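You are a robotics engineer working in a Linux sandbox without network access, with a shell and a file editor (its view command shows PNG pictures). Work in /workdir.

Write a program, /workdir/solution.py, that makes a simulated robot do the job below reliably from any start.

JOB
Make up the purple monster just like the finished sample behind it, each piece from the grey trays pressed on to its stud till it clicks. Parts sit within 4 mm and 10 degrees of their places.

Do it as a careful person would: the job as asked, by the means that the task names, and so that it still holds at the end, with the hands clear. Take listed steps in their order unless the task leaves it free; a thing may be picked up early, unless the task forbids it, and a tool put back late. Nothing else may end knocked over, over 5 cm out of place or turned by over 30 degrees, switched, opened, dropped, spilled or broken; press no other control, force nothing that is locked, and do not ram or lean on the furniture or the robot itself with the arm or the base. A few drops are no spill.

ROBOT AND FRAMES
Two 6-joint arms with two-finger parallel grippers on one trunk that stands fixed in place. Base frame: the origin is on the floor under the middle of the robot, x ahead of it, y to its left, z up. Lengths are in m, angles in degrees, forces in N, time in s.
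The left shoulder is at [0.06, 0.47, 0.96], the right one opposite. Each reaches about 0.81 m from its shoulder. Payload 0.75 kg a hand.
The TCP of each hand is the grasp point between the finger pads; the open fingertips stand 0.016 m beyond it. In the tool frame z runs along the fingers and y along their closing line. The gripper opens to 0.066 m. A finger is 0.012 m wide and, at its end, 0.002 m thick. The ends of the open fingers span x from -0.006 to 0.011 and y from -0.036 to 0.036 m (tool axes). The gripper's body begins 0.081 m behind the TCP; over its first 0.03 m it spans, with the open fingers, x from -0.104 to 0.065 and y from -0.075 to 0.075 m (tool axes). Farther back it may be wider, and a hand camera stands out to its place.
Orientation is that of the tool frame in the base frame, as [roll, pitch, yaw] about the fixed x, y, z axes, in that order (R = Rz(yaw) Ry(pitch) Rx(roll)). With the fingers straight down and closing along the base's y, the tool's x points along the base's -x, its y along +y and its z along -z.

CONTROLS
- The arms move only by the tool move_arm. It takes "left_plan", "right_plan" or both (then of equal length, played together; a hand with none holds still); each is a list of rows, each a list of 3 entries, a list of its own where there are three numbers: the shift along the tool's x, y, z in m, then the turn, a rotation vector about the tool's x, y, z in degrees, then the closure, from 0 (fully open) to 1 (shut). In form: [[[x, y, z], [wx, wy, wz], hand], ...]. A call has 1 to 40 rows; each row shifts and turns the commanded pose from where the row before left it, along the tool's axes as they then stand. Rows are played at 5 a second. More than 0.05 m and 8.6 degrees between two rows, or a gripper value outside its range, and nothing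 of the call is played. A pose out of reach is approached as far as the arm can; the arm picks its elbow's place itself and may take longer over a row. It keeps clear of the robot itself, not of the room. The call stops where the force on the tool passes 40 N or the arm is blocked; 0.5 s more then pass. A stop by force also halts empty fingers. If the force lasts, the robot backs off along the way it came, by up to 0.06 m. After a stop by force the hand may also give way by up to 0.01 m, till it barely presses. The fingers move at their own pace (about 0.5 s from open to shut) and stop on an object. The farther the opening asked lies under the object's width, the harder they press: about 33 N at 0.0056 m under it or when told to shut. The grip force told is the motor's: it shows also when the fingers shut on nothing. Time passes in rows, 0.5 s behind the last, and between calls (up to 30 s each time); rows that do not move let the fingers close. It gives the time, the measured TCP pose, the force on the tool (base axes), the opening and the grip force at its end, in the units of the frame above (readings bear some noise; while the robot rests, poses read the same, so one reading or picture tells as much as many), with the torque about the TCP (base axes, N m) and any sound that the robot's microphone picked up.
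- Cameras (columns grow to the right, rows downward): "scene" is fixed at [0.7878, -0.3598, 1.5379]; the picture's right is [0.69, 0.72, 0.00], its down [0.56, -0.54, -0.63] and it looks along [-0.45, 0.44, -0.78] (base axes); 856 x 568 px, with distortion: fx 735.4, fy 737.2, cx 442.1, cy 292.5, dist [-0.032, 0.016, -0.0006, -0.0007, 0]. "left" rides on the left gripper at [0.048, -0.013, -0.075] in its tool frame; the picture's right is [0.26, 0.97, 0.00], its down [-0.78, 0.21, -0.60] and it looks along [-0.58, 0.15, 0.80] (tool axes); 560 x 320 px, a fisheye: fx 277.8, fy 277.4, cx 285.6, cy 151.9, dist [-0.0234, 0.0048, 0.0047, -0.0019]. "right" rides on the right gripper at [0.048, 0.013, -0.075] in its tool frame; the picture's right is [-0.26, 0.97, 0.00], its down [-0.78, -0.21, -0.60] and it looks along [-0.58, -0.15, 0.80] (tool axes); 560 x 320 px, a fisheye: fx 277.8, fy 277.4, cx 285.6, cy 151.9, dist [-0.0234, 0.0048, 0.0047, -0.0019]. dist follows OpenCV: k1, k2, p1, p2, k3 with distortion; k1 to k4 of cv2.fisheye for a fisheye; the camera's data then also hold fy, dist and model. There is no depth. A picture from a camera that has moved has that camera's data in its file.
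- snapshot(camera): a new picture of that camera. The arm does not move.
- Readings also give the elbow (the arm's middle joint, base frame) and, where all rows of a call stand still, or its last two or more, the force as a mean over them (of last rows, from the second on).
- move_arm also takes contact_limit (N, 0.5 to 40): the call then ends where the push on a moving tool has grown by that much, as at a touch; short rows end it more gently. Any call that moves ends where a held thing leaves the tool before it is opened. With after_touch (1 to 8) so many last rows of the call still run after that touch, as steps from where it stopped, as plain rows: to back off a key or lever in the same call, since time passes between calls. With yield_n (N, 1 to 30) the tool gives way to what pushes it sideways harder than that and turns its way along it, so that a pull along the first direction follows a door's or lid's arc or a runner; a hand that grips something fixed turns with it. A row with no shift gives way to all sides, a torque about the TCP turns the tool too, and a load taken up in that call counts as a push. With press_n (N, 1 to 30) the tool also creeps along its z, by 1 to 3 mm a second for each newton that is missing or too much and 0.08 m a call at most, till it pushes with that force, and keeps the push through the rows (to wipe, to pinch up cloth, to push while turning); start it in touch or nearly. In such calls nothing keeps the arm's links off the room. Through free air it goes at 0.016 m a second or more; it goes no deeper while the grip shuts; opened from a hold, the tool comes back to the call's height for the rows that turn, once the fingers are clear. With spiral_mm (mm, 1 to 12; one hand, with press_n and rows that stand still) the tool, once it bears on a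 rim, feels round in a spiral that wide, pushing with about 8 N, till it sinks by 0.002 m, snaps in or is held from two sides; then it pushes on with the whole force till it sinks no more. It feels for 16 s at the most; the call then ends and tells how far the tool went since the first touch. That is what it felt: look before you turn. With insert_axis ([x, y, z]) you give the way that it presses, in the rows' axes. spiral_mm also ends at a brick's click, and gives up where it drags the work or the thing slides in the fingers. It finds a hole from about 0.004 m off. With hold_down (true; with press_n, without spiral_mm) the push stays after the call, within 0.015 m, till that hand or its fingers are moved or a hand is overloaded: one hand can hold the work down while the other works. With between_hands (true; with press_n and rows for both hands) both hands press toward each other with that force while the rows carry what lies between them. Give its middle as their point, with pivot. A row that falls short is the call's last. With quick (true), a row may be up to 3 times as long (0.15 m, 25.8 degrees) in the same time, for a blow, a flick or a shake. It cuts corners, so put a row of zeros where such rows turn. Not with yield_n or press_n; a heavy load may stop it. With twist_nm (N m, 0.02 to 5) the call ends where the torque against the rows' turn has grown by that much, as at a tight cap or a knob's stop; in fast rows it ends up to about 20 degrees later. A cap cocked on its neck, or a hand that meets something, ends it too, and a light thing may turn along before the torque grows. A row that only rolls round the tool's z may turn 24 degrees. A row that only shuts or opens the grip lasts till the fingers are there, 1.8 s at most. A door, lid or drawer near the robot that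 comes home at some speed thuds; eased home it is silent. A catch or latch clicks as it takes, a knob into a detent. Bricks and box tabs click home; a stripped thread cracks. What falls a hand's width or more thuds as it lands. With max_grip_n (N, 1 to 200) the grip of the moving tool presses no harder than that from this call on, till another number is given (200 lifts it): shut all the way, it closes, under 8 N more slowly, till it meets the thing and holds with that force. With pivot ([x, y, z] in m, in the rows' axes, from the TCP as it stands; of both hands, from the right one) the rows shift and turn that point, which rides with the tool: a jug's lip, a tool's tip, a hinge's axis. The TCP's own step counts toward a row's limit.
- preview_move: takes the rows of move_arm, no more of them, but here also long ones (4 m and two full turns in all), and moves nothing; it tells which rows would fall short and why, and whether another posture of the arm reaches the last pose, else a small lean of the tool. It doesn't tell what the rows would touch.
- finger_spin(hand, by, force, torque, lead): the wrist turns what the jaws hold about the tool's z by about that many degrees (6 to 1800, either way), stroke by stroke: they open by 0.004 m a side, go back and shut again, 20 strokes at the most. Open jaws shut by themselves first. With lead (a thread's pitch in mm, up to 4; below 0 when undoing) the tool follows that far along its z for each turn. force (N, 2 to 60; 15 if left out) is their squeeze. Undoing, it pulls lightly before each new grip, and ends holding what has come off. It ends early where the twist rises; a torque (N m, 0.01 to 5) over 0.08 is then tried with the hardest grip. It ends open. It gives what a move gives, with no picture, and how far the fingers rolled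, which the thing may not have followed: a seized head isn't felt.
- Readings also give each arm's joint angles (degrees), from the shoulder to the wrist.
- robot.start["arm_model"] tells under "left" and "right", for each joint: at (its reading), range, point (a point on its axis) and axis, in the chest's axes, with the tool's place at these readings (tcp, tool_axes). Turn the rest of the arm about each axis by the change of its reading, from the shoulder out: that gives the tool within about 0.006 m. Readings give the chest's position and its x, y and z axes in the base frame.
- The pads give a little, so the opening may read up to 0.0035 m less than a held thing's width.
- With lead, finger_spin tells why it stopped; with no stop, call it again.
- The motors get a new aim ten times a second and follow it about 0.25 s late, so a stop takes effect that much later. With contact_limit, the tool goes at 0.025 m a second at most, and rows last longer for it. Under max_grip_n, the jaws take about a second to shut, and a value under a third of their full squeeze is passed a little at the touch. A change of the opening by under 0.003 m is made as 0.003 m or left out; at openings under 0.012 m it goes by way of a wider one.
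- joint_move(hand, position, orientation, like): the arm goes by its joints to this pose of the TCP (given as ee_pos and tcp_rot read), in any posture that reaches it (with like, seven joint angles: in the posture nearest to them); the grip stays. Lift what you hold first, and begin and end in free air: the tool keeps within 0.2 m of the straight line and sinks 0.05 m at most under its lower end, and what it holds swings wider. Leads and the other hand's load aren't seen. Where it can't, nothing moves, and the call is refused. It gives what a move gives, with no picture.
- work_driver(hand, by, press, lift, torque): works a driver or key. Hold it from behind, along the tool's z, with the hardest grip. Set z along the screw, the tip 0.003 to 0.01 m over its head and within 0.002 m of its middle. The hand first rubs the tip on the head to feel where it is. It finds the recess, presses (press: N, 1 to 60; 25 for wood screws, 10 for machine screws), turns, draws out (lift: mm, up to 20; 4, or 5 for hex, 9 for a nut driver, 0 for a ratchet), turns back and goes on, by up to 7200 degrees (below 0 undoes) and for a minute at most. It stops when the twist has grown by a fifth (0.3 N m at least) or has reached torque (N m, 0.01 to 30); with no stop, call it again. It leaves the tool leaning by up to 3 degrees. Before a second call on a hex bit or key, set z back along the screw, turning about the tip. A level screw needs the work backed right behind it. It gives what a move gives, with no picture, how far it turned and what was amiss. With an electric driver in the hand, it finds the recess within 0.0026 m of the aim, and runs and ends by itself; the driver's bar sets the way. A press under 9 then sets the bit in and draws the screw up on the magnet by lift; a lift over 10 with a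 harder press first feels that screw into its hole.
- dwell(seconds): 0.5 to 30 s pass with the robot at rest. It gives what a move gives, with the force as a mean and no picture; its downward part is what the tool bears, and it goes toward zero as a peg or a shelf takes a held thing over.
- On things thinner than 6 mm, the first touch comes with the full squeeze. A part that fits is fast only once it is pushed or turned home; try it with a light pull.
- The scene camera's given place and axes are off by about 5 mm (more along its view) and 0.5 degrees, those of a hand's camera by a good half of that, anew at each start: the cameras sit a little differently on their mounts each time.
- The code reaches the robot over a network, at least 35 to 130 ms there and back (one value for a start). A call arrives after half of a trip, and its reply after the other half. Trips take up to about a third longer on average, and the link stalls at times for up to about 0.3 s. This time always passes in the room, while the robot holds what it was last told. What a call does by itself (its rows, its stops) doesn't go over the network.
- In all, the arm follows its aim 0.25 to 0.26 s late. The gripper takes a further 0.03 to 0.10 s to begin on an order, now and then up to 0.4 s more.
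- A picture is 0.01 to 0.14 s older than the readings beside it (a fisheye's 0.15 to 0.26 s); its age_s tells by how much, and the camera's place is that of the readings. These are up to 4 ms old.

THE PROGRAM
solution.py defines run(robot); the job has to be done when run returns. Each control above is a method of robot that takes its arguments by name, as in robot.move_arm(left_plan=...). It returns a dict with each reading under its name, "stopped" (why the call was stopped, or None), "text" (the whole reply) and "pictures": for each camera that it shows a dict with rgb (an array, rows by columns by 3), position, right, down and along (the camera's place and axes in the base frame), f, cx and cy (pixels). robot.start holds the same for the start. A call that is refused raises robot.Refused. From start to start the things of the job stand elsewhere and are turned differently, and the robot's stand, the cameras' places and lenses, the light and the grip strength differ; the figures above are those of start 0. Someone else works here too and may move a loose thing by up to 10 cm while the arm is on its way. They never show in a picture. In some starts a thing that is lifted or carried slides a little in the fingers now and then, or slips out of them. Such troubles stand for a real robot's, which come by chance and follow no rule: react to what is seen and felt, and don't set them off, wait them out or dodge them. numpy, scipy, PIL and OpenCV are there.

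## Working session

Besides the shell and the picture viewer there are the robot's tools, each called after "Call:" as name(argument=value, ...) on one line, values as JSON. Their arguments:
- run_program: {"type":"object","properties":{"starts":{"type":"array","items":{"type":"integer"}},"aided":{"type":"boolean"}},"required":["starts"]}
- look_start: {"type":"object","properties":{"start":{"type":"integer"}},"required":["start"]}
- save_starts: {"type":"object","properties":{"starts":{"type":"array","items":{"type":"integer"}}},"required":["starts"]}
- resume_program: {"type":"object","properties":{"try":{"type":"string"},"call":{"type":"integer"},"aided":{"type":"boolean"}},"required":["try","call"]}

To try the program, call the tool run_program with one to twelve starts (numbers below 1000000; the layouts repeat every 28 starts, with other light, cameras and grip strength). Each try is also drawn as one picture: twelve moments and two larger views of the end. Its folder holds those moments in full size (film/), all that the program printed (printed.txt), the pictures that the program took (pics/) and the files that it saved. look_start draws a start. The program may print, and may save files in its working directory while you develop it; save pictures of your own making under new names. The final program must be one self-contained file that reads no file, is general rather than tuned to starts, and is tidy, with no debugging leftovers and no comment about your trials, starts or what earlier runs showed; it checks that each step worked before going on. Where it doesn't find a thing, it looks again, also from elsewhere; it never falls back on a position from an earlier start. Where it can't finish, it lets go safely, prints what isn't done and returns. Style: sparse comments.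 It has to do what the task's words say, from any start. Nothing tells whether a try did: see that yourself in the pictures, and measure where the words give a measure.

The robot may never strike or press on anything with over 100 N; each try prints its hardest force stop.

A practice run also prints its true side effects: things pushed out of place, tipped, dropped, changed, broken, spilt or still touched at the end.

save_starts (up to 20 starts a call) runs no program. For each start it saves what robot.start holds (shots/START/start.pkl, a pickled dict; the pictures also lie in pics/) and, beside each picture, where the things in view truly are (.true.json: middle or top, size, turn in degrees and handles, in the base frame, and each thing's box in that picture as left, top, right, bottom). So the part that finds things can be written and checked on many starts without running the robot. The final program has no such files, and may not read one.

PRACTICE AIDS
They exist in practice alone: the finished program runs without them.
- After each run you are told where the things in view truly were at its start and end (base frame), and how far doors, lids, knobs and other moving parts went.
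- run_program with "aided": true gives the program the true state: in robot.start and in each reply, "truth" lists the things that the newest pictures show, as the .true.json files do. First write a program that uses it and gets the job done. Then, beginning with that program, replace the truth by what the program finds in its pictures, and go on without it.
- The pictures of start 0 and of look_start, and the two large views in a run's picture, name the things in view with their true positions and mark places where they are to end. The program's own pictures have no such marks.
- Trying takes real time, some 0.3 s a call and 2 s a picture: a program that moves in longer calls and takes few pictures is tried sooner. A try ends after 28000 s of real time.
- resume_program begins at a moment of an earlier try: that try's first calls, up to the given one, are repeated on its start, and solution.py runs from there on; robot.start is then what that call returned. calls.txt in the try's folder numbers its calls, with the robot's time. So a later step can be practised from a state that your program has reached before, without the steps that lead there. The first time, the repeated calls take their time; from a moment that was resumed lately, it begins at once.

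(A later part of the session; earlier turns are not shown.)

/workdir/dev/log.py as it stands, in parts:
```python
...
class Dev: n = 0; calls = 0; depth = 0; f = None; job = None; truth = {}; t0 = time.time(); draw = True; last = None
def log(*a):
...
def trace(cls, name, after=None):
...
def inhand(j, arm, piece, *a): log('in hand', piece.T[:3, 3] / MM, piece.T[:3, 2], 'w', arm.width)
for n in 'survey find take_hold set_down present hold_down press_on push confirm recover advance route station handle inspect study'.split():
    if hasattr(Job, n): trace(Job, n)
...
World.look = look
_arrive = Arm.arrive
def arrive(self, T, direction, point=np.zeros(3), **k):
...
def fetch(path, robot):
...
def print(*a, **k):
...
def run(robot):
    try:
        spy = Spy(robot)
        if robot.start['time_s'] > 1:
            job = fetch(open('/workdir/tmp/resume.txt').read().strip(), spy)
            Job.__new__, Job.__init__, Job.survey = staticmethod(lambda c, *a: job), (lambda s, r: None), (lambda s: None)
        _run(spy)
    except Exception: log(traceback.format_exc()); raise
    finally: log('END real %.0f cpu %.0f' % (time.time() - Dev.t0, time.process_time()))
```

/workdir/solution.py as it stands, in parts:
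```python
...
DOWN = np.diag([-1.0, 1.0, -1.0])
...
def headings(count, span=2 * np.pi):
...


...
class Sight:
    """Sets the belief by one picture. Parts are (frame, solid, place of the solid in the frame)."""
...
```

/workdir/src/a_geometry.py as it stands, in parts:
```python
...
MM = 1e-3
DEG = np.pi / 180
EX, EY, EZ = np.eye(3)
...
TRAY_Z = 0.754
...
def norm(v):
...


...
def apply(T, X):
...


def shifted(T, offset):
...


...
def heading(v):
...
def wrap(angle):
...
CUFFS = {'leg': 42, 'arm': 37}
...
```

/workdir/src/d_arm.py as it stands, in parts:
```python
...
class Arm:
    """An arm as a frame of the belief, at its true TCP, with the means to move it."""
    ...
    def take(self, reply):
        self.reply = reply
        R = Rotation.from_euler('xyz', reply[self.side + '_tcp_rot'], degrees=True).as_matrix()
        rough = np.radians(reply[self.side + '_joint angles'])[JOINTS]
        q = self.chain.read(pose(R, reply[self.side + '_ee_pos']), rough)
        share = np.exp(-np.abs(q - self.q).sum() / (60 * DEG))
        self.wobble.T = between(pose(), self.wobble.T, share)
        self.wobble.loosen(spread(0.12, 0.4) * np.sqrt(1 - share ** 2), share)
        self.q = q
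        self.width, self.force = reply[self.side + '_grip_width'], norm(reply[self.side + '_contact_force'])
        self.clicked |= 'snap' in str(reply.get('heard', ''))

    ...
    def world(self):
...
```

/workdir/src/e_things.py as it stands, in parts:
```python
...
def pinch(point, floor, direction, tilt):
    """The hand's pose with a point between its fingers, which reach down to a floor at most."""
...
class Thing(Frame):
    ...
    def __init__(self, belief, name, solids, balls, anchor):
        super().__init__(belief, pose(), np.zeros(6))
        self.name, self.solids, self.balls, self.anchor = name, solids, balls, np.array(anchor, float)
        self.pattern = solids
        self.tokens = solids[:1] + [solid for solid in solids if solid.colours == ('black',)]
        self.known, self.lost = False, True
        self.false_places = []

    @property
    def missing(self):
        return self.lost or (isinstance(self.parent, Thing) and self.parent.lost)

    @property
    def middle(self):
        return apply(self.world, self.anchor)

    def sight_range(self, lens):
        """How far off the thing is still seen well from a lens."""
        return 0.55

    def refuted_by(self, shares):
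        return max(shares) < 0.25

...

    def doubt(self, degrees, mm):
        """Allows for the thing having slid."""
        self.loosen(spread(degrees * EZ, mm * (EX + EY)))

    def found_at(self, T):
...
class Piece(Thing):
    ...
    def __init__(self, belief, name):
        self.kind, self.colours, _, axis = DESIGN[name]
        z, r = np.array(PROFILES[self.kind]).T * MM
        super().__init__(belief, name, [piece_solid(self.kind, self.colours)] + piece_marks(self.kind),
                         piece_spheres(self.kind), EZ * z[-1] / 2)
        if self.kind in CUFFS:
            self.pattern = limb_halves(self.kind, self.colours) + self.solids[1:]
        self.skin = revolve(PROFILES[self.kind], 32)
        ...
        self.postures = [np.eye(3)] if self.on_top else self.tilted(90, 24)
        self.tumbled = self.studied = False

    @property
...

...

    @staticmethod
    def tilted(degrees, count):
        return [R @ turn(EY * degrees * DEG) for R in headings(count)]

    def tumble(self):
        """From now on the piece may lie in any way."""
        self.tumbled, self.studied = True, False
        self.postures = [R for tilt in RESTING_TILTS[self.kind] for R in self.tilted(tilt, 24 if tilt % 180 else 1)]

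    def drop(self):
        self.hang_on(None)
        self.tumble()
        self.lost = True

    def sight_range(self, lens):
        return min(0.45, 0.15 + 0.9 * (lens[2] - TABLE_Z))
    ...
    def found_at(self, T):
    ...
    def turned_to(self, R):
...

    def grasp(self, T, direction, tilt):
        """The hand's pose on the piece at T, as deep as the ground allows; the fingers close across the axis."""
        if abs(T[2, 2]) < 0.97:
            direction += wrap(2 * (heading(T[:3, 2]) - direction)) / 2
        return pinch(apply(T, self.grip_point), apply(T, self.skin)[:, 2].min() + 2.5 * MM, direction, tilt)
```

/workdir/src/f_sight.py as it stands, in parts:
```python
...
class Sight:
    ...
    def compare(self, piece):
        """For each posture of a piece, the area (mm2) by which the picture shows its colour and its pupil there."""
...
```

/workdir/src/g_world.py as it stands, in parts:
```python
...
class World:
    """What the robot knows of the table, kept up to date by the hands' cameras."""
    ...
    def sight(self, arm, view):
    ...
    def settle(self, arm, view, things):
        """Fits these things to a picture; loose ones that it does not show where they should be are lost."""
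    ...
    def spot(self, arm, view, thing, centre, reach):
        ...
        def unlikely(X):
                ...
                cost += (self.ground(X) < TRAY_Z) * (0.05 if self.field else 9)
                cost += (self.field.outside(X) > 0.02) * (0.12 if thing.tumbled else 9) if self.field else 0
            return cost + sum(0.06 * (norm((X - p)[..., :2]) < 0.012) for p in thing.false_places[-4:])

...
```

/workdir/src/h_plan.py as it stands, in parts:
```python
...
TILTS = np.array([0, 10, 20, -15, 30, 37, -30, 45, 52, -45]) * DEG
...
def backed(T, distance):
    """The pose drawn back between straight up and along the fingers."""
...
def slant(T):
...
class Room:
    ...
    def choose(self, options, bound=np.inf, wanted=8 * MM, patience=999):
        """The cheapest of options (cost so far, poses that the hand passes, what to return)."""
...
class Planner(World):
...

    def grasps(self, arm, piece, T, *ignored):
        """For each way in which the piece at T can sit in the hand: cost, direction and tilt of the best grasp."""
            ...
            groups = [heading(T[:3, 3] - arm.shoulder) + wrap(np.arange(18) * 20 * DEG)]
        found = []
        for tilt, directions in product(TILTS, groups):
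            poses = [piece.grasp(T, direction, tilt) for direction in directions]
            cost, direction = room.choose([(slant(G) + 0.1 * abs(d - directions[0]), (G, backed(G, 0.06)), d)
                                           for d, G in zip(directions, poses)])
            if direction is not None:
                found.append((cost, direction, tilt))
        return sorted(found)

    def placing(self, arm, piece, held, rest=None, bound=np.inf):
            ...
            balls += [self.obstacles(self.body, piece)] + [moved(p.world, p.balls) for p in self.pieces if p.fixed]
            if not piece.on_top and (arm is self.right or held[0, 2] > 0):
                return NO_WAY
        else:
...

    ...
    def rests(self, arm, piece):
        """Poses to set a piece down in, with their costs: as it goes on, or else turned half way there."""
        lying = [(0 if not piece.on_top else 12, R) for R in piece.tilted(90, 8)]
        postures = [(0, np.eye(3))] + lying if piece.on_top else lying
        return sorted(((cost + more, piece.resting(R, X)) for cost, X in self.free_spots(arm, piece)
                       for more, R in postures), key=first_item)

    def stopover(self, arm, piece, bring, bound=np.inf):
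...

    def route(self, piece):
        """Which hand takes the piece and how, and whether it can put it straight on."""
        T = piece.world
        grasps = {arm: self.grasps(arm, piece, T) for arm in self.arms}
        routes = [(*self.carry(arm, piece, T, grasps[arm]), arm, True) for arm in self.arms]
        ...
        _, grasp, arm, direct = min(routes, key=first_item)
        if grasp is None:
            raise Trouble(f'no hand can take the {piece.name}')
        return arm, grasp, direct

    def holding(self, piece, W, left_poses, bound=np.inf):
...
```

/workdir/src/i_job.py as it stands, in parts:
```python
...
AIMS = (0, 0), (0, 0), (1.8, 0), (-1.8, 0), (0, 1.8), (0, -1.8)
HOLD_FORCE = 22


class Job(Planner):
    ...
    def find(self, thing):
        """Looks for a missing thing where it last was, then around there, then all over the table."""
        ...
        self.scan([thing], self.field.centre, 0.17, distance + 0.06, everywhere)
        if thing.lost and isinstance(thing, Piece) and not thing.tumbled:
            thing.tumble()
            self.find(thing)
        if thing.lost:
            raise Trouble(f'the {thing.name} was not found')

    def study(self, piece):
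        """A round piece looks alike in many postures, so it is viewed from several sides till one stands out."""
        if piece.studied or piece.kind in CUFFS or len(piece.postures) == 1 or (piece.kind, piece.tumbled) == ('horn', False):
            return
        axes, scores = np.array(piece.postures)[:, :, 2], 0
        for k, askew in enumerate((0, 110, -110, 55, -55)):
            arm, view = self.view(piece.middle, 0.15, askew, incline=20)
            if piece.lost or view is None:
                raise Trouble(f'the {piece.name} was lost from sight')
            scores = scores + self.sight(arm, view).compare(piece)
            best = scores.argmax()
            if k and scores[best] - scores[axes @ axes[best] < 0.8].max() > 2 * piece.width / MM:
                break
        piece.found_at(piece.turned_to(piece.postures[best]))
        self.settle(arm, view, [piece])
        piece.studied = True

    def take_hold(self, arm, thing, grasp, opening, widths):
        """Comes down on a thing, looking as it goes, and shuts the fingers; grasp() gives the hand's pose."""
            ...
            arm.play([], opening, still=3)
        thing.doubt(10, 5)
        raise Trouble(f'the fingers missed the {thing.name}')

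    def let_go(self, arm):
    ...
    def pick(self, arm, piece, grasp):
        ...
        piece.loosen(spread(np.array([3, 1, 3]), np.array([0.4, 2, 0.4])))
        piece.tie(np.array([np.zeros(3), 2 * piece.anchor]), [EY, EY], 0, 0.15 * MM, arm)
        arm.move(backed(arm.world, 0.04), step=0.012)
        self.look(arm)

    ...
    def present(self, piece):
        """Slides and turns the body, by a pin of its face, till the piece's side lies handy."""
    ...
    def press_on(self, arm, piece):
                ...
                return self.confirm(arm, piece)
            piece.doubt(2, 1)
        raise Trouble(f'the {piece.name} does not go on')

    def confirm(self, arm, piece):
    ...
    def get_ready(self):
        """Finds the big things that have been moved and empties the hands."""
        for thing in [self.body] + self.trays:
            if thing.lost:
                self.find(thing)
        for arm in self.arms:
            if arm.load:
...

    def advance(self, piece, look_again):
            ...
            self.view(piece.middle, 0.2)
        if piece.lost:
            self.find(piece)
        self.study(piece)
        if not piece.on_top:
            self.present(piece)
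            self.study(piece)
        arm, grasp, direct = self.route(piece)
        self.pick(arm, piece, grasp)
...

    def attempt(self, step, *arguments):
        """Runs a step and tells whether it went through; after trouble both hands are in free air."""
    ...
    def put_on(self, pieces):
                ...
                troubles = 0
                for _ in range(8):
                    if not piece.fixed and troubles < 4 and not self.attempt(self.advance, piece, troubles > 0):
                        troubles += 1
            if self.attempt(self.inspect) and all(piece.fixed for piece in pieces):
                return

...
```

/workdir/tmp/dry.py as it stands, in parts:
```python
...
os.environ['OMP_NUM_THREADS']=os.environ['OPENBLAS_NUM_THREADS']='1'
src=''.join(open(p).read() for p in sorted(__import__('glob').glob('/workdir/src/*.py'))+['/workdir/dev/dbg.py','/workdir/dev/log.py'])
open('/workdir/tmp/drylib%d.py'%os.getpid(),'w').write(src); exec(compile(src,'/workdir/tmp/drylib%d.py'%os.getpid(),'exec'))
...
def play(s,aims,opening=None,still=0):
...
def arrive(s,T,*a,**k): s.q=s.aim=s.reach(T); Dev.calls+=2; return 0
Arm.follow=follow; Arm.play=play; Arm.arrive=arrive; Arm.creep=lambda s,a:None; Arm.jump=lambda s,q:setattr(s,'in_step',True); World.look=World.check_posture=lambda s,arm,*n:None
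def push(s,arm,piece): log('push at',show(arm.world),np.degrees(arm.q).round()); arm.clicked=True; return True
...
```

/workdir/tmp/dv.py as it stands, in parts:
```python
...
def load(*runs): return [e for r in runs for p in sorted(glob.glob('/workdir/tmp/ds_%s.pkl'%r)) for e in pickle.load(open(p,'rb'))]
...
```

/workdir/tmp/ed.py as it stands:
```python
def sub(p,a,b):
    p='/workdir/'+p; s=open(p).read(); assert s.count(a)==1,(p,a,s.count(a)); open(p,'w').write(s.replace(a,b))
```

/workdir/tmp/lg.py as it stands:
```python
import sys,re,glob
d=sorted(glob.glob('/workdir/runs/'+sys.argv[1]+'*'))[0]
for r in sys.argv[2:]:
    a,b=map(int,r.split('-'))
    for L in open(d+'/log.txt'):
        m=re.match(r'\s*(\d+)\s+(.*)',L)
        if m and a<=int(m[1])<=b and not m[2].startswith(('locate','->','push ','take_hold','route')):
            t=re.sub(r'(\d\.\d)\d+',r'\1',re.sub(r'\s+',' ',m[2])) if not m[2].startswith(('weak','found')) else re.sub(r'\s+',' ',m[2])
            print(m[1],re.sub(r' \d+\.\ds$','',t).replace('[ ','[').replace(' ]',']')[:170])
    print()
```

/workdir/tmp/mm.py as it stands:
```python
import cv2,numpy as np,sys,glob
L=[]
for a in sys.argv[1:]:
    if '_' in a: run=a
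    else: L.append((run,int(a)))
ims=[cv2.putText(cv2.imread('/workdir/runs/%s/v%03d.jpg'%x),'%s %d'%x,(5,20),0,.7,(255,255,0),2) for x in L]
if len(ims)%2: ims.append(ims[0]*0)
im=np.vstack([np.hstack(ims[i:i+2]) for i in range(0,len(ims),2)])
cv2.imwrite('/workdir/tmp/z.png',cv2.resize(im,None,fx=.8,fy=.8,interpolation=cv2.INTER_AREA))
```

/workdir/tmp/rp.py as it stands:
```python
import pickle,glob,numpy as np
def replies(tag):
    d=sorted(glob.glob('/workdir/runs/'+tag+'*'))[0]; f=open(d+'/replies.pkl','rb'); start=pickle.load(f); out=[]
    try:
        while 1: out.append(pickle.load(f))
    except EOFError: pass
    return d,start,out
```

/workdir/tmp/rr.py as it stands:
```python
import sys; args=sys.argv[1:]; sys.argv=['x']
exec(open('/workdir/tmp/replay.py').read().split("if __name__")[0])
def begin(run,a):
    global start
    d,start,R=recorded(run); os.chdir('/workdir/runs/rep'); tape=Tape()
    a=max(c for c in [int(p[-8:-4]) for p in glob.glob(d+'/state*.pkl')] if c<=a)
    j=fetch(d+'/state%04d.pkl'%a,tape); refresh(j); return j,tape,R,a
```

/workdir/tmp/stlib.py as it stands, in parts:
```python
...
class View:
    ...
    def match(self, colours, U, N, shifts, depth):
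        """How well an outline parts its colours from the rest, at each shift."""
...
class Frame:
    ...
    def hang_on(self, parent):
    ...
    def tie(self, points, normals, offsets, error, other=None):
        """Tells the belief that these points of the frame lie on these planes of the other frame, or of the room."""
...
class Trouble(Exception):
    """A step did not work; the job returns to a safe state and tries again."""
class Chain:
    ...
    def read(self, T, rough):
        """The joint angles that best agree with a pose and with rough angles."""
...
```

```bash
cd /workdir/tmp; cat > e.py <<'E'
from ed import sub
sub('src/e_things.py','''    @staticmethod
    def tilted''','''    @property
    def ambiguous(self):
        """Whether it may be lying otherwise than single pictures suggest."""
        return not self.studied and (self.kind == 'ear' or self.tumbled and self.kind not in CUFFS)

    @staticmethod
    def tilted''')
s=open('/workdir/src/i_job.py').read(); a=s.index('    def study'); b=s.index('    def take_hold')
open('/workdir/src/i_job.py','w').write(s[:a]+'''    def study(self, piece):
        """Views a round piece from several sides, till one of its postures stands out."""
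        axes, scores = np.array(piece.postures)[:, :, 2], []
        for askew in (0, 110, -110, 55, -55):
            before = piece.middle
            arm, view = self.view(before, 0.15, askew, incline=20)
            if piece.lost or view is None:
                raise Trouble(f'the {piece.name} was lost from sight')
            scores = scores * bool(norm(piece.middle - before) < 0.015) + [self.sight(arm, view).compare(piece)]
            total = np.sum(scores, 0)
            best = total.argmax()
            if len(scores) > 1 and total[best] - total[axes @ axes[best] < 0.8].max() > 2 * piece.width / MM:
                break
        piece.found_at(piece.turned_to(piece.postures[best]))
        self.settle(arm, view, [piece])
        piece.studied = True

'''+s[b:])
sub('src/i_job.py','''        self.study(piece)
        if not piece.on_top:
            self.present(piece)
            self.study(piece)
''','''        if piece.ambiguous:
            self.study(piece)
        if not piece.on_top:
            self.present(piece)
        if piece.ambiguous:
            self.study(piece)
''')
sub('tmp/dry.py','World.look=World.check_posture=lambda s,arm,*n:None','World.look=lambda s,arm,*n:None; Job.study=lambda s,p:None')
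E
python e.py; cat > t4.py <<'E'
exec(open('/workdir/tmp/rr.py').read())
run,a,b,name=args[0],int(args[1]),int(args[2]),args[3]
j,tape,R,a=begin(run,a); Dev.f=sys.stdout
p=[p for p in j.pieces if p.name==name][0]; p.tumble(); print('believed',p.middle,p.lost)
key='monster '+p.kind
for c in range(a,b):
    play(j,tape,R,c,c+1); n,k,r=R[c]
    if n=='snapshot' and k['camera']!='scene':
        print('truth',[(t['centre'],t['tilt']) for t in r['truth'] if t['name']==key],'->',p.middle/MM,p.lost)
E
python t4.py 023_start13 359 366 "first ear" | cut -c1-220; python t4.py 023_start14 911 918 nose | cut -c1-220;  python t4.py 023_start15 128 135 "second ear" | cut -c1-220
```

```text
believed [0.44 0.23 0.84] True
 361   weak: second ear 1.00 [1. 0.]
 361   locate first ear 0.39 [429.04 205.92 766.6 ] [0. 0. 1.]
 361   locate first ear 0.37 [414.04 204.42 805.4 ] [0. 0. 1.]
 361   locate second small eye 0.37 [447.09 192.95 763.95] [0. 0. 1.]
 361 look 84 left <399 223 918 h-3 t0> tool 0.2 0.1 body 0.0 -0.3 0.6s
truth [([0.458, 0.273, 0.763], 0), ([0.435, 0.206, 0.763], 0)] -> [438.04 226.92 835.23] True
 363   weak: second ear 1.00 [1. 0.]
 363 look 85 left <482 219 908 h4 t10> tool 0.7 0.1 body 0.1 -0.0 0.4s
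truth [([0.458, 0.273, 0.763], 0), ([0.435, 0.206, 0.763], 0)] -> [438.08 226.94 835.19] True
 365   weak: second ear 1.00 [1. 0.]
 365   weak: tray 1.00 [0.22]; second ear 1.00 [1. 0.]
 365   LOST ['tray']
 365 look 86 left <458 318 917 h-4 t0> tool 0.6 0.1 body 0.4 -0.1 0.8s
truth [([0.458, 0.273, 0.763], 0), ([0.435, 0.206, 0.763], 0)] -> [438.08 226.95 835.18] True
believed [0.42 0.11 0.85] True
 914   locate nose 0.58 [390.1    3.43 762.8 ] [ 0.97 -0.26  0.  ]
 914   locate second small eye 0.76 [383.25 -84.24 763.95] [0. 0. 1.]
 914   found: second small eye 0.97 [1.]
 914 look 211 left <381 104 913 h-1 t0> tool 0.3 0.1 body 0.3 -0.1 0.7s
truth [([0.396, 0.003, 0.758], 90)] -> [417.1  109.93 850.54] True
 916 look 212 left <494 110 916 h-8 t1> tool 0.4 0.1 body 0.0 -0.0 0.4s
truth [([0.396, 0.003, 0.758], 90)] -> [417.13 109.83 850.57] True
 918 look 213 left <438 200 906 h-3 t0> tool 0.3 0.2 body 0.3 -0.1 0.5s
truth [([0.396, 0.003, 0.758], 90)] -> [417.19 109.86 850.57] True
believed [0.42 0.23 0.84] True
 130   locate second ear 0.44 [470.43 262.58 766.6 ] [-0.26 -0.97  0.  ]
 130 look 35 left <391 222 911 h-4 t1> tool 0.3 0.1 body 0.7 0.0 0.6s
truth [([0.448, 0.257, 0.793], 90), ([0.43, -0.017, 0.766], 90)] -> [423.93 226.58 839.55] True
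 132   weak: red-handed arm 0.13 [0.]
 132 look 36 left <473 217 904 h3 t10> tool 0.4 0.1 body 0.1 0.0 0.5s
truth [([0.448, 0.257, 0.793], 90), ([0.43, -0.017, 0.766], 90)] -> [423.91 226.61 839.5 ] True
 134   locate second ear 0.36 [464.52 246.09 766.6 ] [0. 0. 1.]
 134 look 37 left <447 318 908 h-5 t0> tool 0.4 0.1 body 0.1 0.1 0.4s
truth [([0.448, 0.257, 0.793], 90), ([0.43, -0.017, 0.766], 90)] -> [424.02 226.59 839.48] True
```

```bash
cd /workdir/tmp; python mm.py 023_start13 84 36 023_start14 211 31
```

```text
(no output)
```

View /workdir/tmp/z.png

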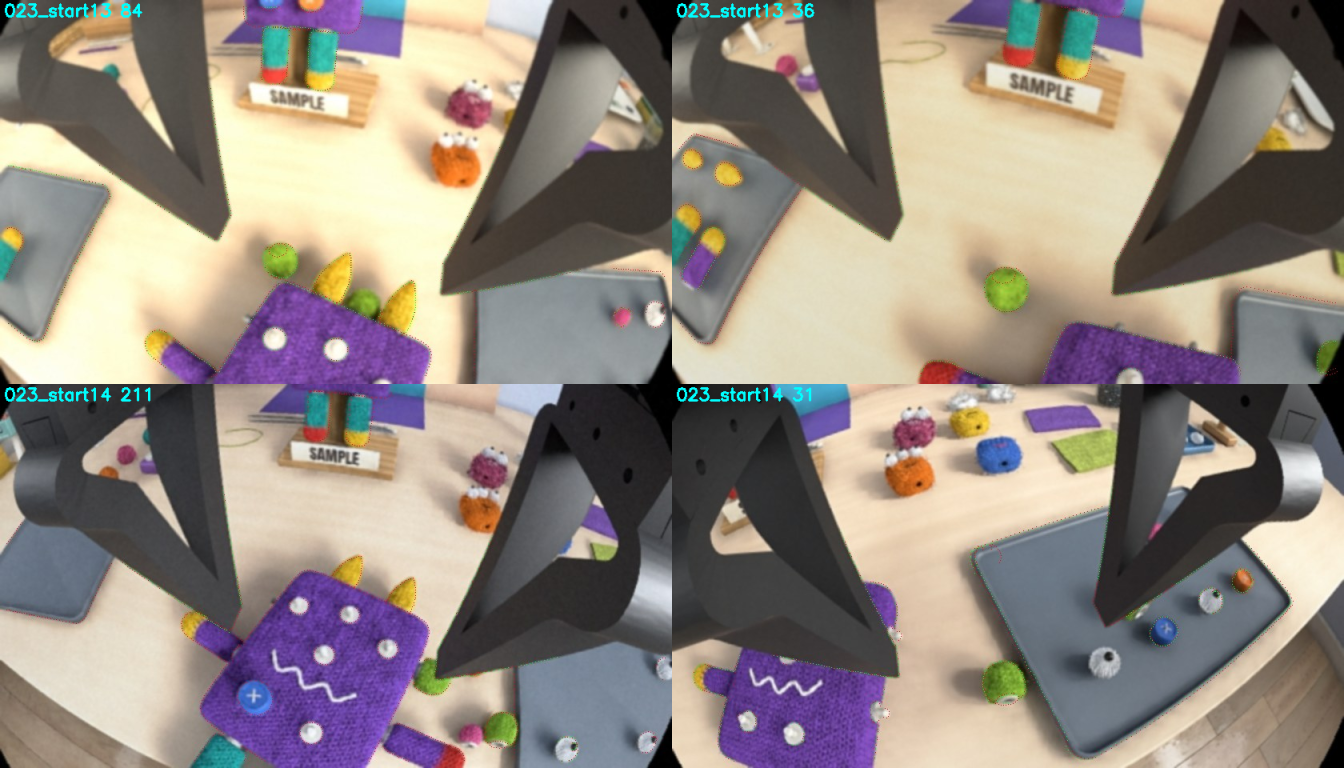

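```bash
cd /workdir/tmp; python lg.py 023_start15 672-725 | grep -v -E "arrive|weak" | cut -c1-190 | head -50; python lg.py 023_start15 801-862 | grep -E "station|->|handle" | cut -c1-200 | head -16
```

```text
675 look 236 left <419 9 815 h19 t0> tool 0.0 0.0 body 0.2 0.1 held [0.2 -0.0 -0.6] 5.9 misfit [-40.5 45.3 -288.2]
675 in hand [14.4 -0.0 3.9] [-1. 0.0 0.0] w 0.0
675 set_down left first ear
677 look 237 left <406 30 807 h-45 t5> tool 0.5 0.1 body 0.0 0.0 held [-0. -0.1 -0.2] 1.0 misfit [-31.6 47.1 -252.2]
683 look 238 left <405 31 820 h-46 t5> tool 0.1 0.1 body 0.0 0.0
683 advance first ear True
685 look 239 left <386 30 878 h-7 t0> tool 0.5 0.2 body 0.1 0.1
685 present first ear
685 station [first ear]
685 BELIEF first ear [405.8 29.1 765.3] [0.7 -0.7 -0.0]
685 pick left first ear [-0.7 0]
687 look 240 left <408 26 833 h-45 t1> tool 0.3 0.0 body 0.1 0.0
687 found: first ear 0.94 [1. 0.57]
689 LOST ['first small eye']
689 look 241 left <408 27 798 h-45 t0> tool 0.1 0.0 body 0.1 -0.0
695 look 242 left <407 28 813 h-45 t0> tool 0.1 0.0 body 0.1 0.0 held [0.7 -0.1 0.2] 2.1 misfit [-38.1 47.0 -253.3]
695 in hand [14.7 -0.1 4.0] [-0.9 0.0 0.1] w 0.0
695 set_down left first ear
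697 look 243 left <407 31 808 h-45 t6> tool 0.1 0.0 body 0.0 -0.0 held [0.1 -0. -0.0] 3.9 misfit [-31.4 46.9 -251.1]
703 look 244 left <406 29 819 h-46 t6> tool 0.2 0.1 body 0.1 0.0
703 advance first ear True
705 look 245 left <387 29 880 h-7 t0> tool 0.3 0.1 body 0.1 -0.0
705 present first ear
705 station [first ear]
705 BELIEF first ear [405.6 27.9 765.4] [0.7 -0.7 -0.1]
705 pick left first ear [-0.7 0]
707 look 246 left <407 26 831 h-45 t0> tool 0.1 0.0 body 0.0 -0.0
707 found: first ear 0.93 [1. 0.57]
709 look 247 left <407 26 796 h-45 t0> tool 0.2 0.0 body 0.2 -0.0
715 look 248 left <408 26 814 h-45 t1> tool 0.2 0.0 body 0.1 0.0 held [0.0 -0.1 -1.0] 2.6 misfit [-40.2 46.7 -255.7]
715 in hand [14.3 -0.1 3.2] [-0.9 0.0 0.1] w 0.0
715 set_down left first ear
717 look 249 left <406 31 806 h-45 t6> tool 0.1 0.0 body 0.0 0.0 held [0. -0.0 -0.0] 0.9 misfit [-30.2 46.8 -251.7]
723 look 250 left <406 29 819 h-46 t6> tool 0.3 0.1 body 0.1 0.0
723 advance first ear True
725 look 251 left <387 29 877 h-7 t0> tool 0.4 0.1 body 0.1 -0.0
725 present first ear
725 station [first ear]
725 BELIEF first ear [405.4 27.9 765.1] [0.7 -0.7 -0.1]
725 pick left first ear [-0.7 0]

801 station [red-footed leg yellow-footed leg]
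801 handle [<369 232 750 h-78 t0> <368 231 750 h-83 t0> <367 230 750 h-88 t0> <366 229 750 h-93 t0>]
813 station [red-footed leg yellow-footed leg]
813 station [red-footed leg]
813 handle [<350 209 750 h-180 t0> <353 206 750 h-175 t0> <357 203 750 h-170 t0> <360 200 750 h-165 t0>]
825 station [red-footed leg yellow-footed leg]
825 handle [<359 201 750 h-172 t0> <354 206 750 h-176 t0> <350 210 750 h-180 t0>]
837 station [red-footed leg yellow-footed leg]
837 station [red-footed leg]
837 handle [<351 210 750 h-180 t0> <354 206 750 h-175 t0> <357 203 750 h-170 t0> <360 200 750 h-165 t0>]
849 station [red-footed leg yellow-footed leg]
849 handle [<359 201 750 h-165 t0> <356 204 750 h-170 t0> <353 207 750 h-175 t0> <350 210 750 h-180 t0>]
```

```bash
cd /workdir/tmp; cat > t5.py <<'E'
import glob,numpy as np,re
from rp import replies
for d in sorted(glob.glob('../runs/02[124]_*')):
    tag=d.split('/')[-1]
    try: _,s,R=replies(tag)
    except Exception as e: continue
    if 'truth' not in s: continue
    import pickle
    f=open(d+'/replies.pkl','rb'); s=pickle.load(f); R=[]
    try:
        while 1: R.append(pickle.load(f))
    except EOFError: pass
    L=open(d+'/log.txt').read().splitlines()
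    for l in L:
        m=re.match(r'\s*(\d+)\s+TROUBLE the (.*) is not where',l)
        if not m: continue
        c,name=int(m[1]),m[2]; key=name.replace('first ','').replace('second ','').replace('blue ','').replace('orange ','')
        def at(rng):
            out={}
            for k in rng:
                if 0<=k<len(R):
                    for t in R[k][2].get('truth',[]):
                        if t['name'].endswith(key): out[tuple(t['centre'])]=t['yaw']
            return out
        a,b=at(range(c-7,c-2)),at(range(c-1,c+3))
        print(tag[2:],c,name,[(k,v) for k,v in a.items() if k not in b][-1:],'->',[(k,v) for k,v in b.items() if k not in a][:1])
E
python t5.py
```

```text
2_start1 28 body [((0.502, 0.247, 0.771), 84.0)] -> [((0.57, 0.278, 0.771), 84.0)]
2_start1 130 body [] -> []
2_start10 29 body [((0.458, 0.243, 0.771), 91.0)] -> [((0.43, 0.328, 0.771), 92.0)]
2_start11 27 body [((0.49, 0.168, 0.771), 170.0)] -> [((0.546, 0.148, 0.771), 165.0)]
2_start5 903 body [((0.485, 0.098, 0.774), 75.0)] -> [((0.484, 0.102, 0.772), 77.0)]
2_start5 1265 second horn [((0.494, 0.205, 0.771), 172.0)] -> []
2_start5 1303 second horn [((0.488, 0.155, 0.774), 142.0)] -> []
2_start5 1328 body [] -> []
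2_start7 72 body [((0.432, 0.175, 0.771), -118.0)] -> []
2_start7 293 body [] -> []
2_start8 79 body [] -> []
4_start17 80 body [((0.448, 0.097, 0.771), -120.0)] -> [((0.499, 0.123, 0.771), -120.0)]
4_start20 772 first small eye [((0.322, -0.135, 0.765), -97.0)] -> [((0.319, -0.056, 0.765), -110.0)]
4_start21 181 second horn [((0.328, 0.182, 0.771), 66.0)] -> [((0.344, 0.436, 0.765), 87.0)]
4_start22 56 body [((0.355, 0.16, 0.771), 75.0)] -> []
4_start23 88 body [] -> []
4_start25 101 red-handed arm [((0.497, 0.283, 0.76), -135.0)] -> [((0.576, 0.32, 0.76), -95.0)]
```

```bash
cd /workdir/tmp; cat > e.py <<'E'
from ed import sub
sub('src/e_things.py','''        self.tumbled = self.studied = False
''','''        self.tumbled = self.studied = self.strayed = False
''')
sub('src/e_things.py','''        self.hang_on(None)
        self.tumble()
        self.lost = True
''','''        self.hang_on(None)
        self.T = shifted(self.T, EZ * (TRAY_Z + self.width / 2 - self.middle[2]))
        self.tumble()
        self.lost = True
''')
sub('src/e_things.py','''    def grasp(self, T, direction, tilt):
        """The hand's pose on the piece at T, as deep as the ground allows; the fingers close across the axis."""
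        if abs(T[2, 2]) < 0.97:
            direction += wrap(2 * (heading(T[:3, 2]) - direction)) / 2
        return pinch(apply(T, self.grip_point), apply(T, self.skin)[:, 2].min() + 2.5 * MM, direction, tilt)
''','''    def grasp(self, T, direction, tilt, skew=0.0, lift=0.0):
        """The hand's pose on the piece at T; unless skewed or lifted, it reaches to the ground, across the axis."""
        if abs(T[2, 2]) < 0.97:
            direction += wrap(2 * (heading(T[:3, 2]) - direction)) / 2 + skew
        return pinch(apply(T, self.grip_point), apply(T, self.skin)[:, 2].min() + 2.5 * MM + lift, direction, tilt)

    def makeshifts(self):
        """Skews and lifts of the hand for a piece that is hemmed in."""
        skews = (30, -30, 60, -60) if self.anchor[2] < 0.015 and self.kind != 'button' else (15, -15)
        return [(0, 4.5 * MM)] + [(skew * DEG, 0) for skew in skews]
''')
sub('src/g_world.py','''(0.12 if thing.tumbled else 9)''','''(0.12 if thing.strayed else 9)''')
sub('src/h_plan.py','''        found = []
        for tilt, directions in product(TILTS, groups):
            poses = [piece.grasp(T, direction, tilt) for direction in directions]
            cost, direction = room.choose([(slant(G) + 0.1 * abs(d - directions[0]), (G, backed(G, 0.06)), d)
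                                           for d, G in zip(directions, poses)])
            if direction is not None:
                found.append((cost, direction, tilt))
        return sorted(found)
''','''        found = []
        for tilt, directions, knack in product(TILTS, groups, piece.makeshifts() if makeshift else [(0, 0)]):
            poses = [piece.grasp(T, direction, tilt, *knack) for direction in directions]
            cost, direction = room.choose([(slant(G) + 0.1 * abs(d - directions[0]), (G, backed(G, 0.06)), d)
                                           for d, G in zip(directions, poses)])
            if direction is not None:
                found.append((cost + abs(knack[0]), direction, tilt, *knack))
        return sorted(found)
''')
sub('src/h_plan.py','''def grasps(self, arm, piece, T, *ignored):''','''def grasps(self, arm, piece, T, *ignored, makeshift=False):''')
sub('src/h_plan.py','''            if not piece.on_top and (arm is self.right or held[0, 2] > 0):
''','''            if abs(held[1, 2]) > 0.2 or (not piece.on_top and (arm is self.right or held[0, 2] > 0)):
''')
sub('src/h_plan.py','''    def route(self, piece):''','''    def route(self, piece, makeshift=False):''')
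sub('src/h_plan.py','''self.grasps(arm, piece, T) for arm in self.arms}''','''self.grasps(arm, piece, T, makeshift=makeshift) for arm in self.arms}''')
sub('src/h_plan.py','''        if grasp is None:
            raise Trouble(f'no hand can take the {piece.name}')
        return arm, grasp, direct
''','''        if grasp is None and makeshift:
            raise Trouble(f'no hand can take the {piece.name}')
        return (arm, grasp, direct) if grasp else self.route(piece, True)
''')
sub('src/i_job.py','''        if thing.lost and isinstance(thing, Piece) and not thing.tumbled:
            thing.tumble()
            self.find(thing)
        if thing.lost:
            raise Trouble(f'the {thing.name} was not found')
''','''        if thing.lost and isinstance(thing, Piece) and not thing.strayed:
            thing.strayed = True
            thing.tumble()
            self.find(thing)
        if thing.lost:
            thing.known = False
            raise Trouble(f'the {thing.name} was not found')
''')
sub('src/i_job.py','''        piece.tie(np.array([np.zeros(3), 2 * piece.anchor]), [EY, EY], 0, 0.15 * MM, arm)
''','''        centred = [piece.grip_point] * 2 if grasp[2] else [np.zeros(3), 2 * piece.anchor]
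        piece.tie(np.array(centred), [EY, EY], 0, 0.15 * MM, arm)
''')
sub('src/i_job.py','''        if piece.lost:
            self.find(piece)
        if piece.ambiguous:''','''        if piece.lost:
            self.find(piece)
        self.backdrop = self.backdrop[norm(self.backdrop[:, :3] - piece.middle) > self.backdrop[:, 3] + 0.04]
        if piece.ambiguous:''')
sub('src/i_job.py','''                for _ in range(8):
                    if not piece.fixed and troubles < 4 and not self.attempt(self.advance, piece, troubles > 0):
                        troubles += 1
''','''                for _ in range(8):
                    if piece.fixed or troubles >= (4 if piece.known else 1):
                        break
                    troubles += not self.attempt(self.advance, piece, troubles > 0)
''')
sub('src/i_job.py','''            piece.doubt(2, 1)
        raise Trouble''','''            piece.doubt(2, 1)
        piece.tumble()
        raise Trouble''')
sub('src/i_job.py','''        thing.doubt(10, 5)
        raise''','''        thing.doubt(10, 5)
        thing.tumble()
        raise''')
sub('src/e_things.py','''    def doubt(self, degrees, mm):
        """Allows for the thing having slid."""''','''    def tumble(self):
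        """Allows for the thing lying in any way that it can."""

    def doubt(self, degrees, mm):
        """Allows for the thing having slid."""''')
sub('src/e_things.py','''        """From now on the piece may lie in any way."""
''','')
E
python e.py; grep -n "known" ../src/*.py | cut -c1-170
```

```text
../src/d_arm.py:190:        """Goes a short way by the joints, in free air; the robot's aim is exactly known afterwards."""
../src/e_things.py:37:        self.known, self.lost = False, True
../src/e_things.py:68:        self.known, self.lost = True, False
../src/e_things.py:204:        self.known, self.lost, self.studied = True, False, False
../src/g_world.py:26:        """The table is known to be there, and free of other things, between the trays and the body."""
../src/g_world.py:38:        on_tray = np.any([tray.beyond(X) < 0 for tray in self.trays if tray.known], 0)
../src/g_world.py:43:        things = [t for t in self.things if t.known and t not in without and t.parent not in self.arms + list(without)]
../src/g_world.py:68:            if thing.known and thing.lost:
../src/g_world.py:96:            cost = 0.5 * norm((X - centre)[..., :2]) * thing.known
../src/h_plan.py:255:                for more, *grasp in self.grasps(arm, piece, piece.world, self.body)[:4]] if piece.known else []
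../src/i_job.py:86:        if thing.known:
../src/i_job.py:95:            thing.known = False
../src/i_job.py:367:                    if piece.fixed or troubles >= (4 if piece.known else 1):
```

```bash
cd /workdir/tmp; cat > e.py <<'E'
from ed import sub
sub('src/i_job.py','''        if thing.lost:
            thing.known = False
            raise Trouble(f'the {thing.name} was not found')
''','''        if thing.lost:
            thing.known = thing is self.body
            raise Trouble(f'the {thing.name} was not found')
''')
sub('src/i_job.py','''        for thing in [self.body] + self.trays:
            if thing.lost:
                self.find(thing)
''','''        for thing in self.trays + [self.body]:
            if thing.lost and thing.known:
                self.find(thing)
''')
sub('src/d_arm.py','''        self.reply = reply
''','''        self.time = reply['time_s']
''')
sub('src/i_job.py','''HOLD_FORCE = 22
''','''HOLD_FORCE = 22
TIME_ALLOWED = 9000
''')
sub('src/i_job.py','''                    if piece.fixed or troubles >= (4 if piece.known else 1):
''','''                    if piece.fixed or troubles >= (4 if piece.known else 1) or self.left.time > TIME_ALLOWED:
''')
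sub('src/h_plan.py','''        postures = [(0, np.eye(3))] + lying if piece.on_top else lying
''','''        postures = [(0, np.eye(3))] + lying if piece.on_top else lying
        if piece is arm.load:
            postures += [(60, R @ DOWN @ piece.T[:3, :3]) for R in headings(4)]
''')
sub('src/h_plan.py','''"""Poses to set a piece down in, with their costs: as it goes on, or else turned half way there."""''','''"""Poses to set a piece down in, with their costs: as it goes on, else turned half way there, else anyhow."""''')
sub('dev/log.py','''_arrive = Arm.arrive''','''_take = Arm.take
def take(self, reply): self.reply = reply; _take(self, reply)
Arm.take = take
_compare = Sight.compare
def compare(self, piece):
    s = _compare(self, piece); ax = np.array(piece.postures)[:, :, 2]; k = s.argmax(); log('  compare', ax[k], '%.0f by %.0f' % (s[k], s[k] - s[ax @ ax[k] < .8].max())); return s
Sight.compare = compare
_arrive = Arm.arrive''')
sub('dev/log.py','''for n in 'survey find take_hold set_down present hold_down press_on push confirm recover advance route station handle inspect study'.split():''','''trace(Job, 'study', lambda j, p: log('studied', p.middle / MM, p.world[:3, 2]))
for n in 'survey find take_hold set_down present hold_down press_on push confirm recover advance route station handle inspect'.split():''')
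sub('dev/log.py','''            job = fetch(open('/workdir/tmp/resume.txt').read().strip(), spy)
''','''            path, *names = open('/workdir/tmp/resume.txt').read().strip().split('\\n'); job = fetch(path, spy)
            for p in job.pieces:
                vars(p).setdefault('studied', False); vars(p).setdefault('strayed', False)
                if p.tumbled: p.tumble()
            for a in job.arms: a.time = 0
            if names: Job.work = lambda s: s.put_on([p for n in names for p in s.pieces if p.name == n])
''')
E
python e.py; cd ..; python build.py solution.py dev/dbg.py dev/log.py; cd tmp; python dry.py 0 5 & cd /workdir/tmp; python dry.py 1 7; wait; printf '/workdir/runs/024_start5/state0348.pkl\nsecond ear\n' > /workdir/tmp/resume.txt; sed -n 345,351p ../runs/024_start5/calls.txt | cut -c1-120; ls ../runs/024_start5/state03*
```

```text
1 left over [] drags 5 relays 3 right 0 20s {}
0 left over [] drags 4 relays 5 right 2 46s {}
7 left over [] drags 4 relays 5 right 0 29s {}
5 left over [] drags 4 relays 2 right 5 46s {}
345 747.6 s move_arm
346 748.9 s move_arm
347 750.9 s move_arm
348 751.0 s snapshot
349 759.7 s move_arm
350 766.3 s move_arm
351 766.4 s snapshot
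../runs/024_start5/state0327.pkl
../runs/024_start5/state0348.pkl
../runs/024_start5/state0366.pkl
../runs/024_start5/state0373.pkl
../runs/024_start5/state0381.pkl
../runs/024_start5/state0389.pkl
```

Call:
resume_program(try="024_start5", call=348, aided=true)

```text
start 5: the program ran to its end; ended at 958 s after 94 calls; force stops 0; side effects: none; picture: runs/025_start5/film.png
truly, at the start (base frame, m): monster body middle [0.533, 0.153, 0.771], turned -152.0 degrees; monster big eye middle [0.533, -0.255, 0.766], turned -86.0 degrees; monster nose middle [0.529, -0.201, 0.762], turned -86.0 degrees; monster small eye middle [0.44, -0.092, 0.765], turned -86.0 degrees; monster belly button middle [0.445, -0.147, 0.76], turned -86.0 degrees; monster horn middle [0.54, 0.57, 0.765], turned 91.0 degrees; monster ear middle [0.52, -0.086, 0.766], turned -86.0 degrees; monster yellow-handed arm middle [0.472, 0.429, 0.764], turned -85.0 degrees; monster red-footed leg middle [0.458, 0.593, 0.767], turned -85.0 degrees; monster small eye middle [0.449, -0.202, 0.765], turned -86.0 degrees; monster belly button middle [0.453, -0.257, 0.76], turned -86.0 degrees; monster horn middle [0.549, 0.476, 0.765], turned 91.0 degrees; monster ear middle [0.525, -0.146, 0.766], turned -86.0 degrees; monster red-handed arm middle [0.462, 0.538, 0.764], turned -85.0 degrees; monster yellow-footed leg middle [0.469, 0.484, 0.767], turned -85.0 degrees; face tray middle [0.487, -0.174, 0.755], turned -86.0 degrees
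truly, at the end (base frame, m): monster body middle [0.432, 0.112, 0.771], turned 73.0 degrees; monster big eye middle [0.533, -0.255, 0.766], turned -86.0 degrees; monster nose middle [0.529, -0.201, 0.762], turned -86.0 degrees; monster small eye middle [0.44, -0.092, 0.765], turned -86.0 degrees; monster belly button middle [0.445, -0.147, 0.76], turned -86.0 degrees; monster horn middle [0.351, 0.163, 0.771], turned -107.0 degrees; monster ear middle [0.419, 0.191, 0.771], turned -17.0 degrees; monster yellow-handed arm middle [0.421, 0.023, 0.771], turned 163.0 degrees; monster red-footed leg middle [0.458, 0.593, 0.767], turned -85.0 degrees; monster small eye middle [0.449, -0.202, 0.765], turned -86.0 degrees; monster belly button middle [0.453, -0.257, 0.76], turned -86.0 degrees; monster horn middle [0.336, 0.115, 0.771], turned -107.0 degrees; monster ear middle [0.376, 0.053, 0.771], turned 163.0 degrees; monster red-handed arm middle [0.473, 0.191, 0.771], turned -17.0 degrees; monster yellow-footed leg middle [0.469, 0.484, 0.767], turned -85.0 degrees; limb tray middle [0.494, 0.511, 0.755], turned -85.0 degrees
Not done: red-footed leg, yellow-footed leg, blue button, orange button, nose, big eye, first small eye, second small eye
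```

```bash
cd /workdir/tmp; python lg.py 025_start5 0-999 | grep -v -E "arrive|weak" | cut -c1-150
```

```text
348 advance second ear False
348 study second ear
351 look 82 left <494 11 836 h-62 t11> tool 1.0 0.1 body 0.7 0.1
351 compare [0.8 0.5 0.] 454 by 6
353 look 83 left <477 2 828 h-2 t20> tool 0.5 0.1 body 0.3 -0.0
353 compare [-0.5 0.8 0.] 485 by 16
355 look 84 left <502 23 826 h-92 t20> tool 0.1 0.1 body 0.1 0.0
355 compare [-0.9 0.2 0.] 449 by 5
355 found: second ear 1.00 [1.]
355 studied [497.9 3.3 761.6] [-0.7 0.7 0.0]
355 present second ear
355 station [second ear]
355 handle [<462 109 750 h75 t0> <458 116 750 h75 t0> <454 123 750 h75 t0> <450 130 750 h75 t0>]
357 look 85 left <461 107 851 h-45 t1> tool 0.2 0.1 body 0.1 -0.1
359 look 86 left <460 108 839 h-45 t1> tool 0.1 0.1 body 0.1 0.0
367 look 87 left <445 133 858 h-46 t0> tool 0.3 0.1 body 0.4 -0.3
367 station [second ear]
367 pick left second ear [5.5 0.3 0 0]
369 look 88 left <492 8 835 h-45 t21> tool 0.4 0.1 body 0.5 -0.3
371 look 89 left <495 4 797 h-45 t20> tool 0.2 0.1 body 0.5 0.1
378 look 90 left <495 6 813 h-45 t20> tool 0.1 0.1 body 0.2 -0.2 held [0.0 -0.1 -0.2] 3.5 misfit [-33.5 -125.0 -172.9]
378 in hand [-8.1 -0.1 11.9] [0.9 0. -0.3] w 0.0
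378 set_down left second ear
380 look 91 left <543 430 816 h91 t19> tool 0.1 0.0 body 0.0 -0.0 held [0.2 -0.0 -0.4] 1.6 misfit [-36.5 -39.7 263.4]
387 look 92 left <539 431 817 h91 t18> tool 0.3 0.1 body 0.0 -0.0
387 advance second ear False
387 study second ear
389 look 93 left <518 436 825 h-5 t20> tool 0.3 0.0 body 0.0 0.0
389 compare [-0. -1. 0.] 499 by 27
391 look 94 left <539 414 824 h101 t20> tool 0.3 0.0 body 0.0 -0.0
391 compare [-0. -1. 0.] 529 by 38
391 found: second ear 1.00 [1.]
391 studied [540.0 434.0 766.7] [0.0 -1. 0.]
391 present second ear
391 station [second ear]
391 pick left second ear [-1.5 0 0 0]
393 look 95 left <542 431 832 h-90 t0> tool 0.4 0.2 body 0.5 0.3
395 look 96 left <540 431 799 h-88 t0> tool 0.2 0.0 body 0.1 -0.0
400 look 97 left <537 433 812 h-88 t0> tool 0.1 0.0 body 0.0 -0.0 held [-0.3 -0.2 -0.2] 2.9 misfit [-34.7 -33.2 268.1]
400 in hand [14.5 -0.2 6.2] [-1. 0.0 0.0] w 0.0
400 press_on left second ear
402 look 98 left <439 231 827 h73 t4> tool 0.1 0.0 body 0.2 0.1 held [0.0 0.0 -0.3] 2.9 misfit [-49.8 0.7 18.8]
402 hold_down second ear [<434 213 778 h74 t5> <439 231 827 h73 t4>]
404 look 99 right <389 97 847 h81 t52> tool 0.3 0.2 body 0.2 0.1
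408 held -0.6 F [-3.2 -3.7 25.6]
410 look 100 left <437 226 781 h74 t5> tool 0.3 0.2 body 0.3 -0.0 held [-0. 0.0 -0.3] 2.1 misfit [-3.3 1.3 14.3]
415 look 101 left <436 220 777 h74 t6> tool 0.2 0.1 body 0.1 0.1 held [0.0 0. -0.0] 0.2 misfit [0.4 0.1 7.5]
416 pushed [0.0 -0.0 5.6] F [-1.8 2.6 3.1] [-0.5 -2.3 25.] 
417 pushed [0.0 -0.1 2.3] F [-3.6 5.8 3.8] [-1.4 -1.6 23.8] 
418 pushed [0.0 -0.5 1.5] F [-4.9 7.8 3.1] [-0.8 -2.7 24.7] 
419 pushed [0.0 -0.6 1.1] F [-5.1 10.8 2.8] [-1.9 -2.8 23.9] 
420 pushed [-0.0 -1.7 0.3] F [-1.3 10.1 2.5] [-0.7 -1. 25.3] 
422 pushed [-0.0 -2.5 -1.3] F [0.3 10.2 1.6] [-1.2 -1.8 23.9] 
424 pushed [-0.4 -2.9 -2.7] F [3.7 9.9 0.1] [-0.9 -1.2 23.] 
426 pushed [-0.0 -2.9 -4.2] F [4.1 11.1 -0.7] [-2.2 -2.3 26.3] 
428 pushed [-0.9 2.8 -22.0] F [-0.4 9.2 -3.2] [-3.4 -3.7 21.7] snap
428 confirm left second ear
434 look 102 left <427 191 826 h74 t4> tool 0.4 0.2 body 24.3 -2.0
434 inspect
437 look 103 left <422 123 907 h-44 t0> tool 0.4 0.1 body 0.8 -0.0
439 look 104 left <353 162 853 h-1 t0> tool 0.1 0.1 body 0.1 -0.0
439 recover
442 END real 588 cpu 17
```

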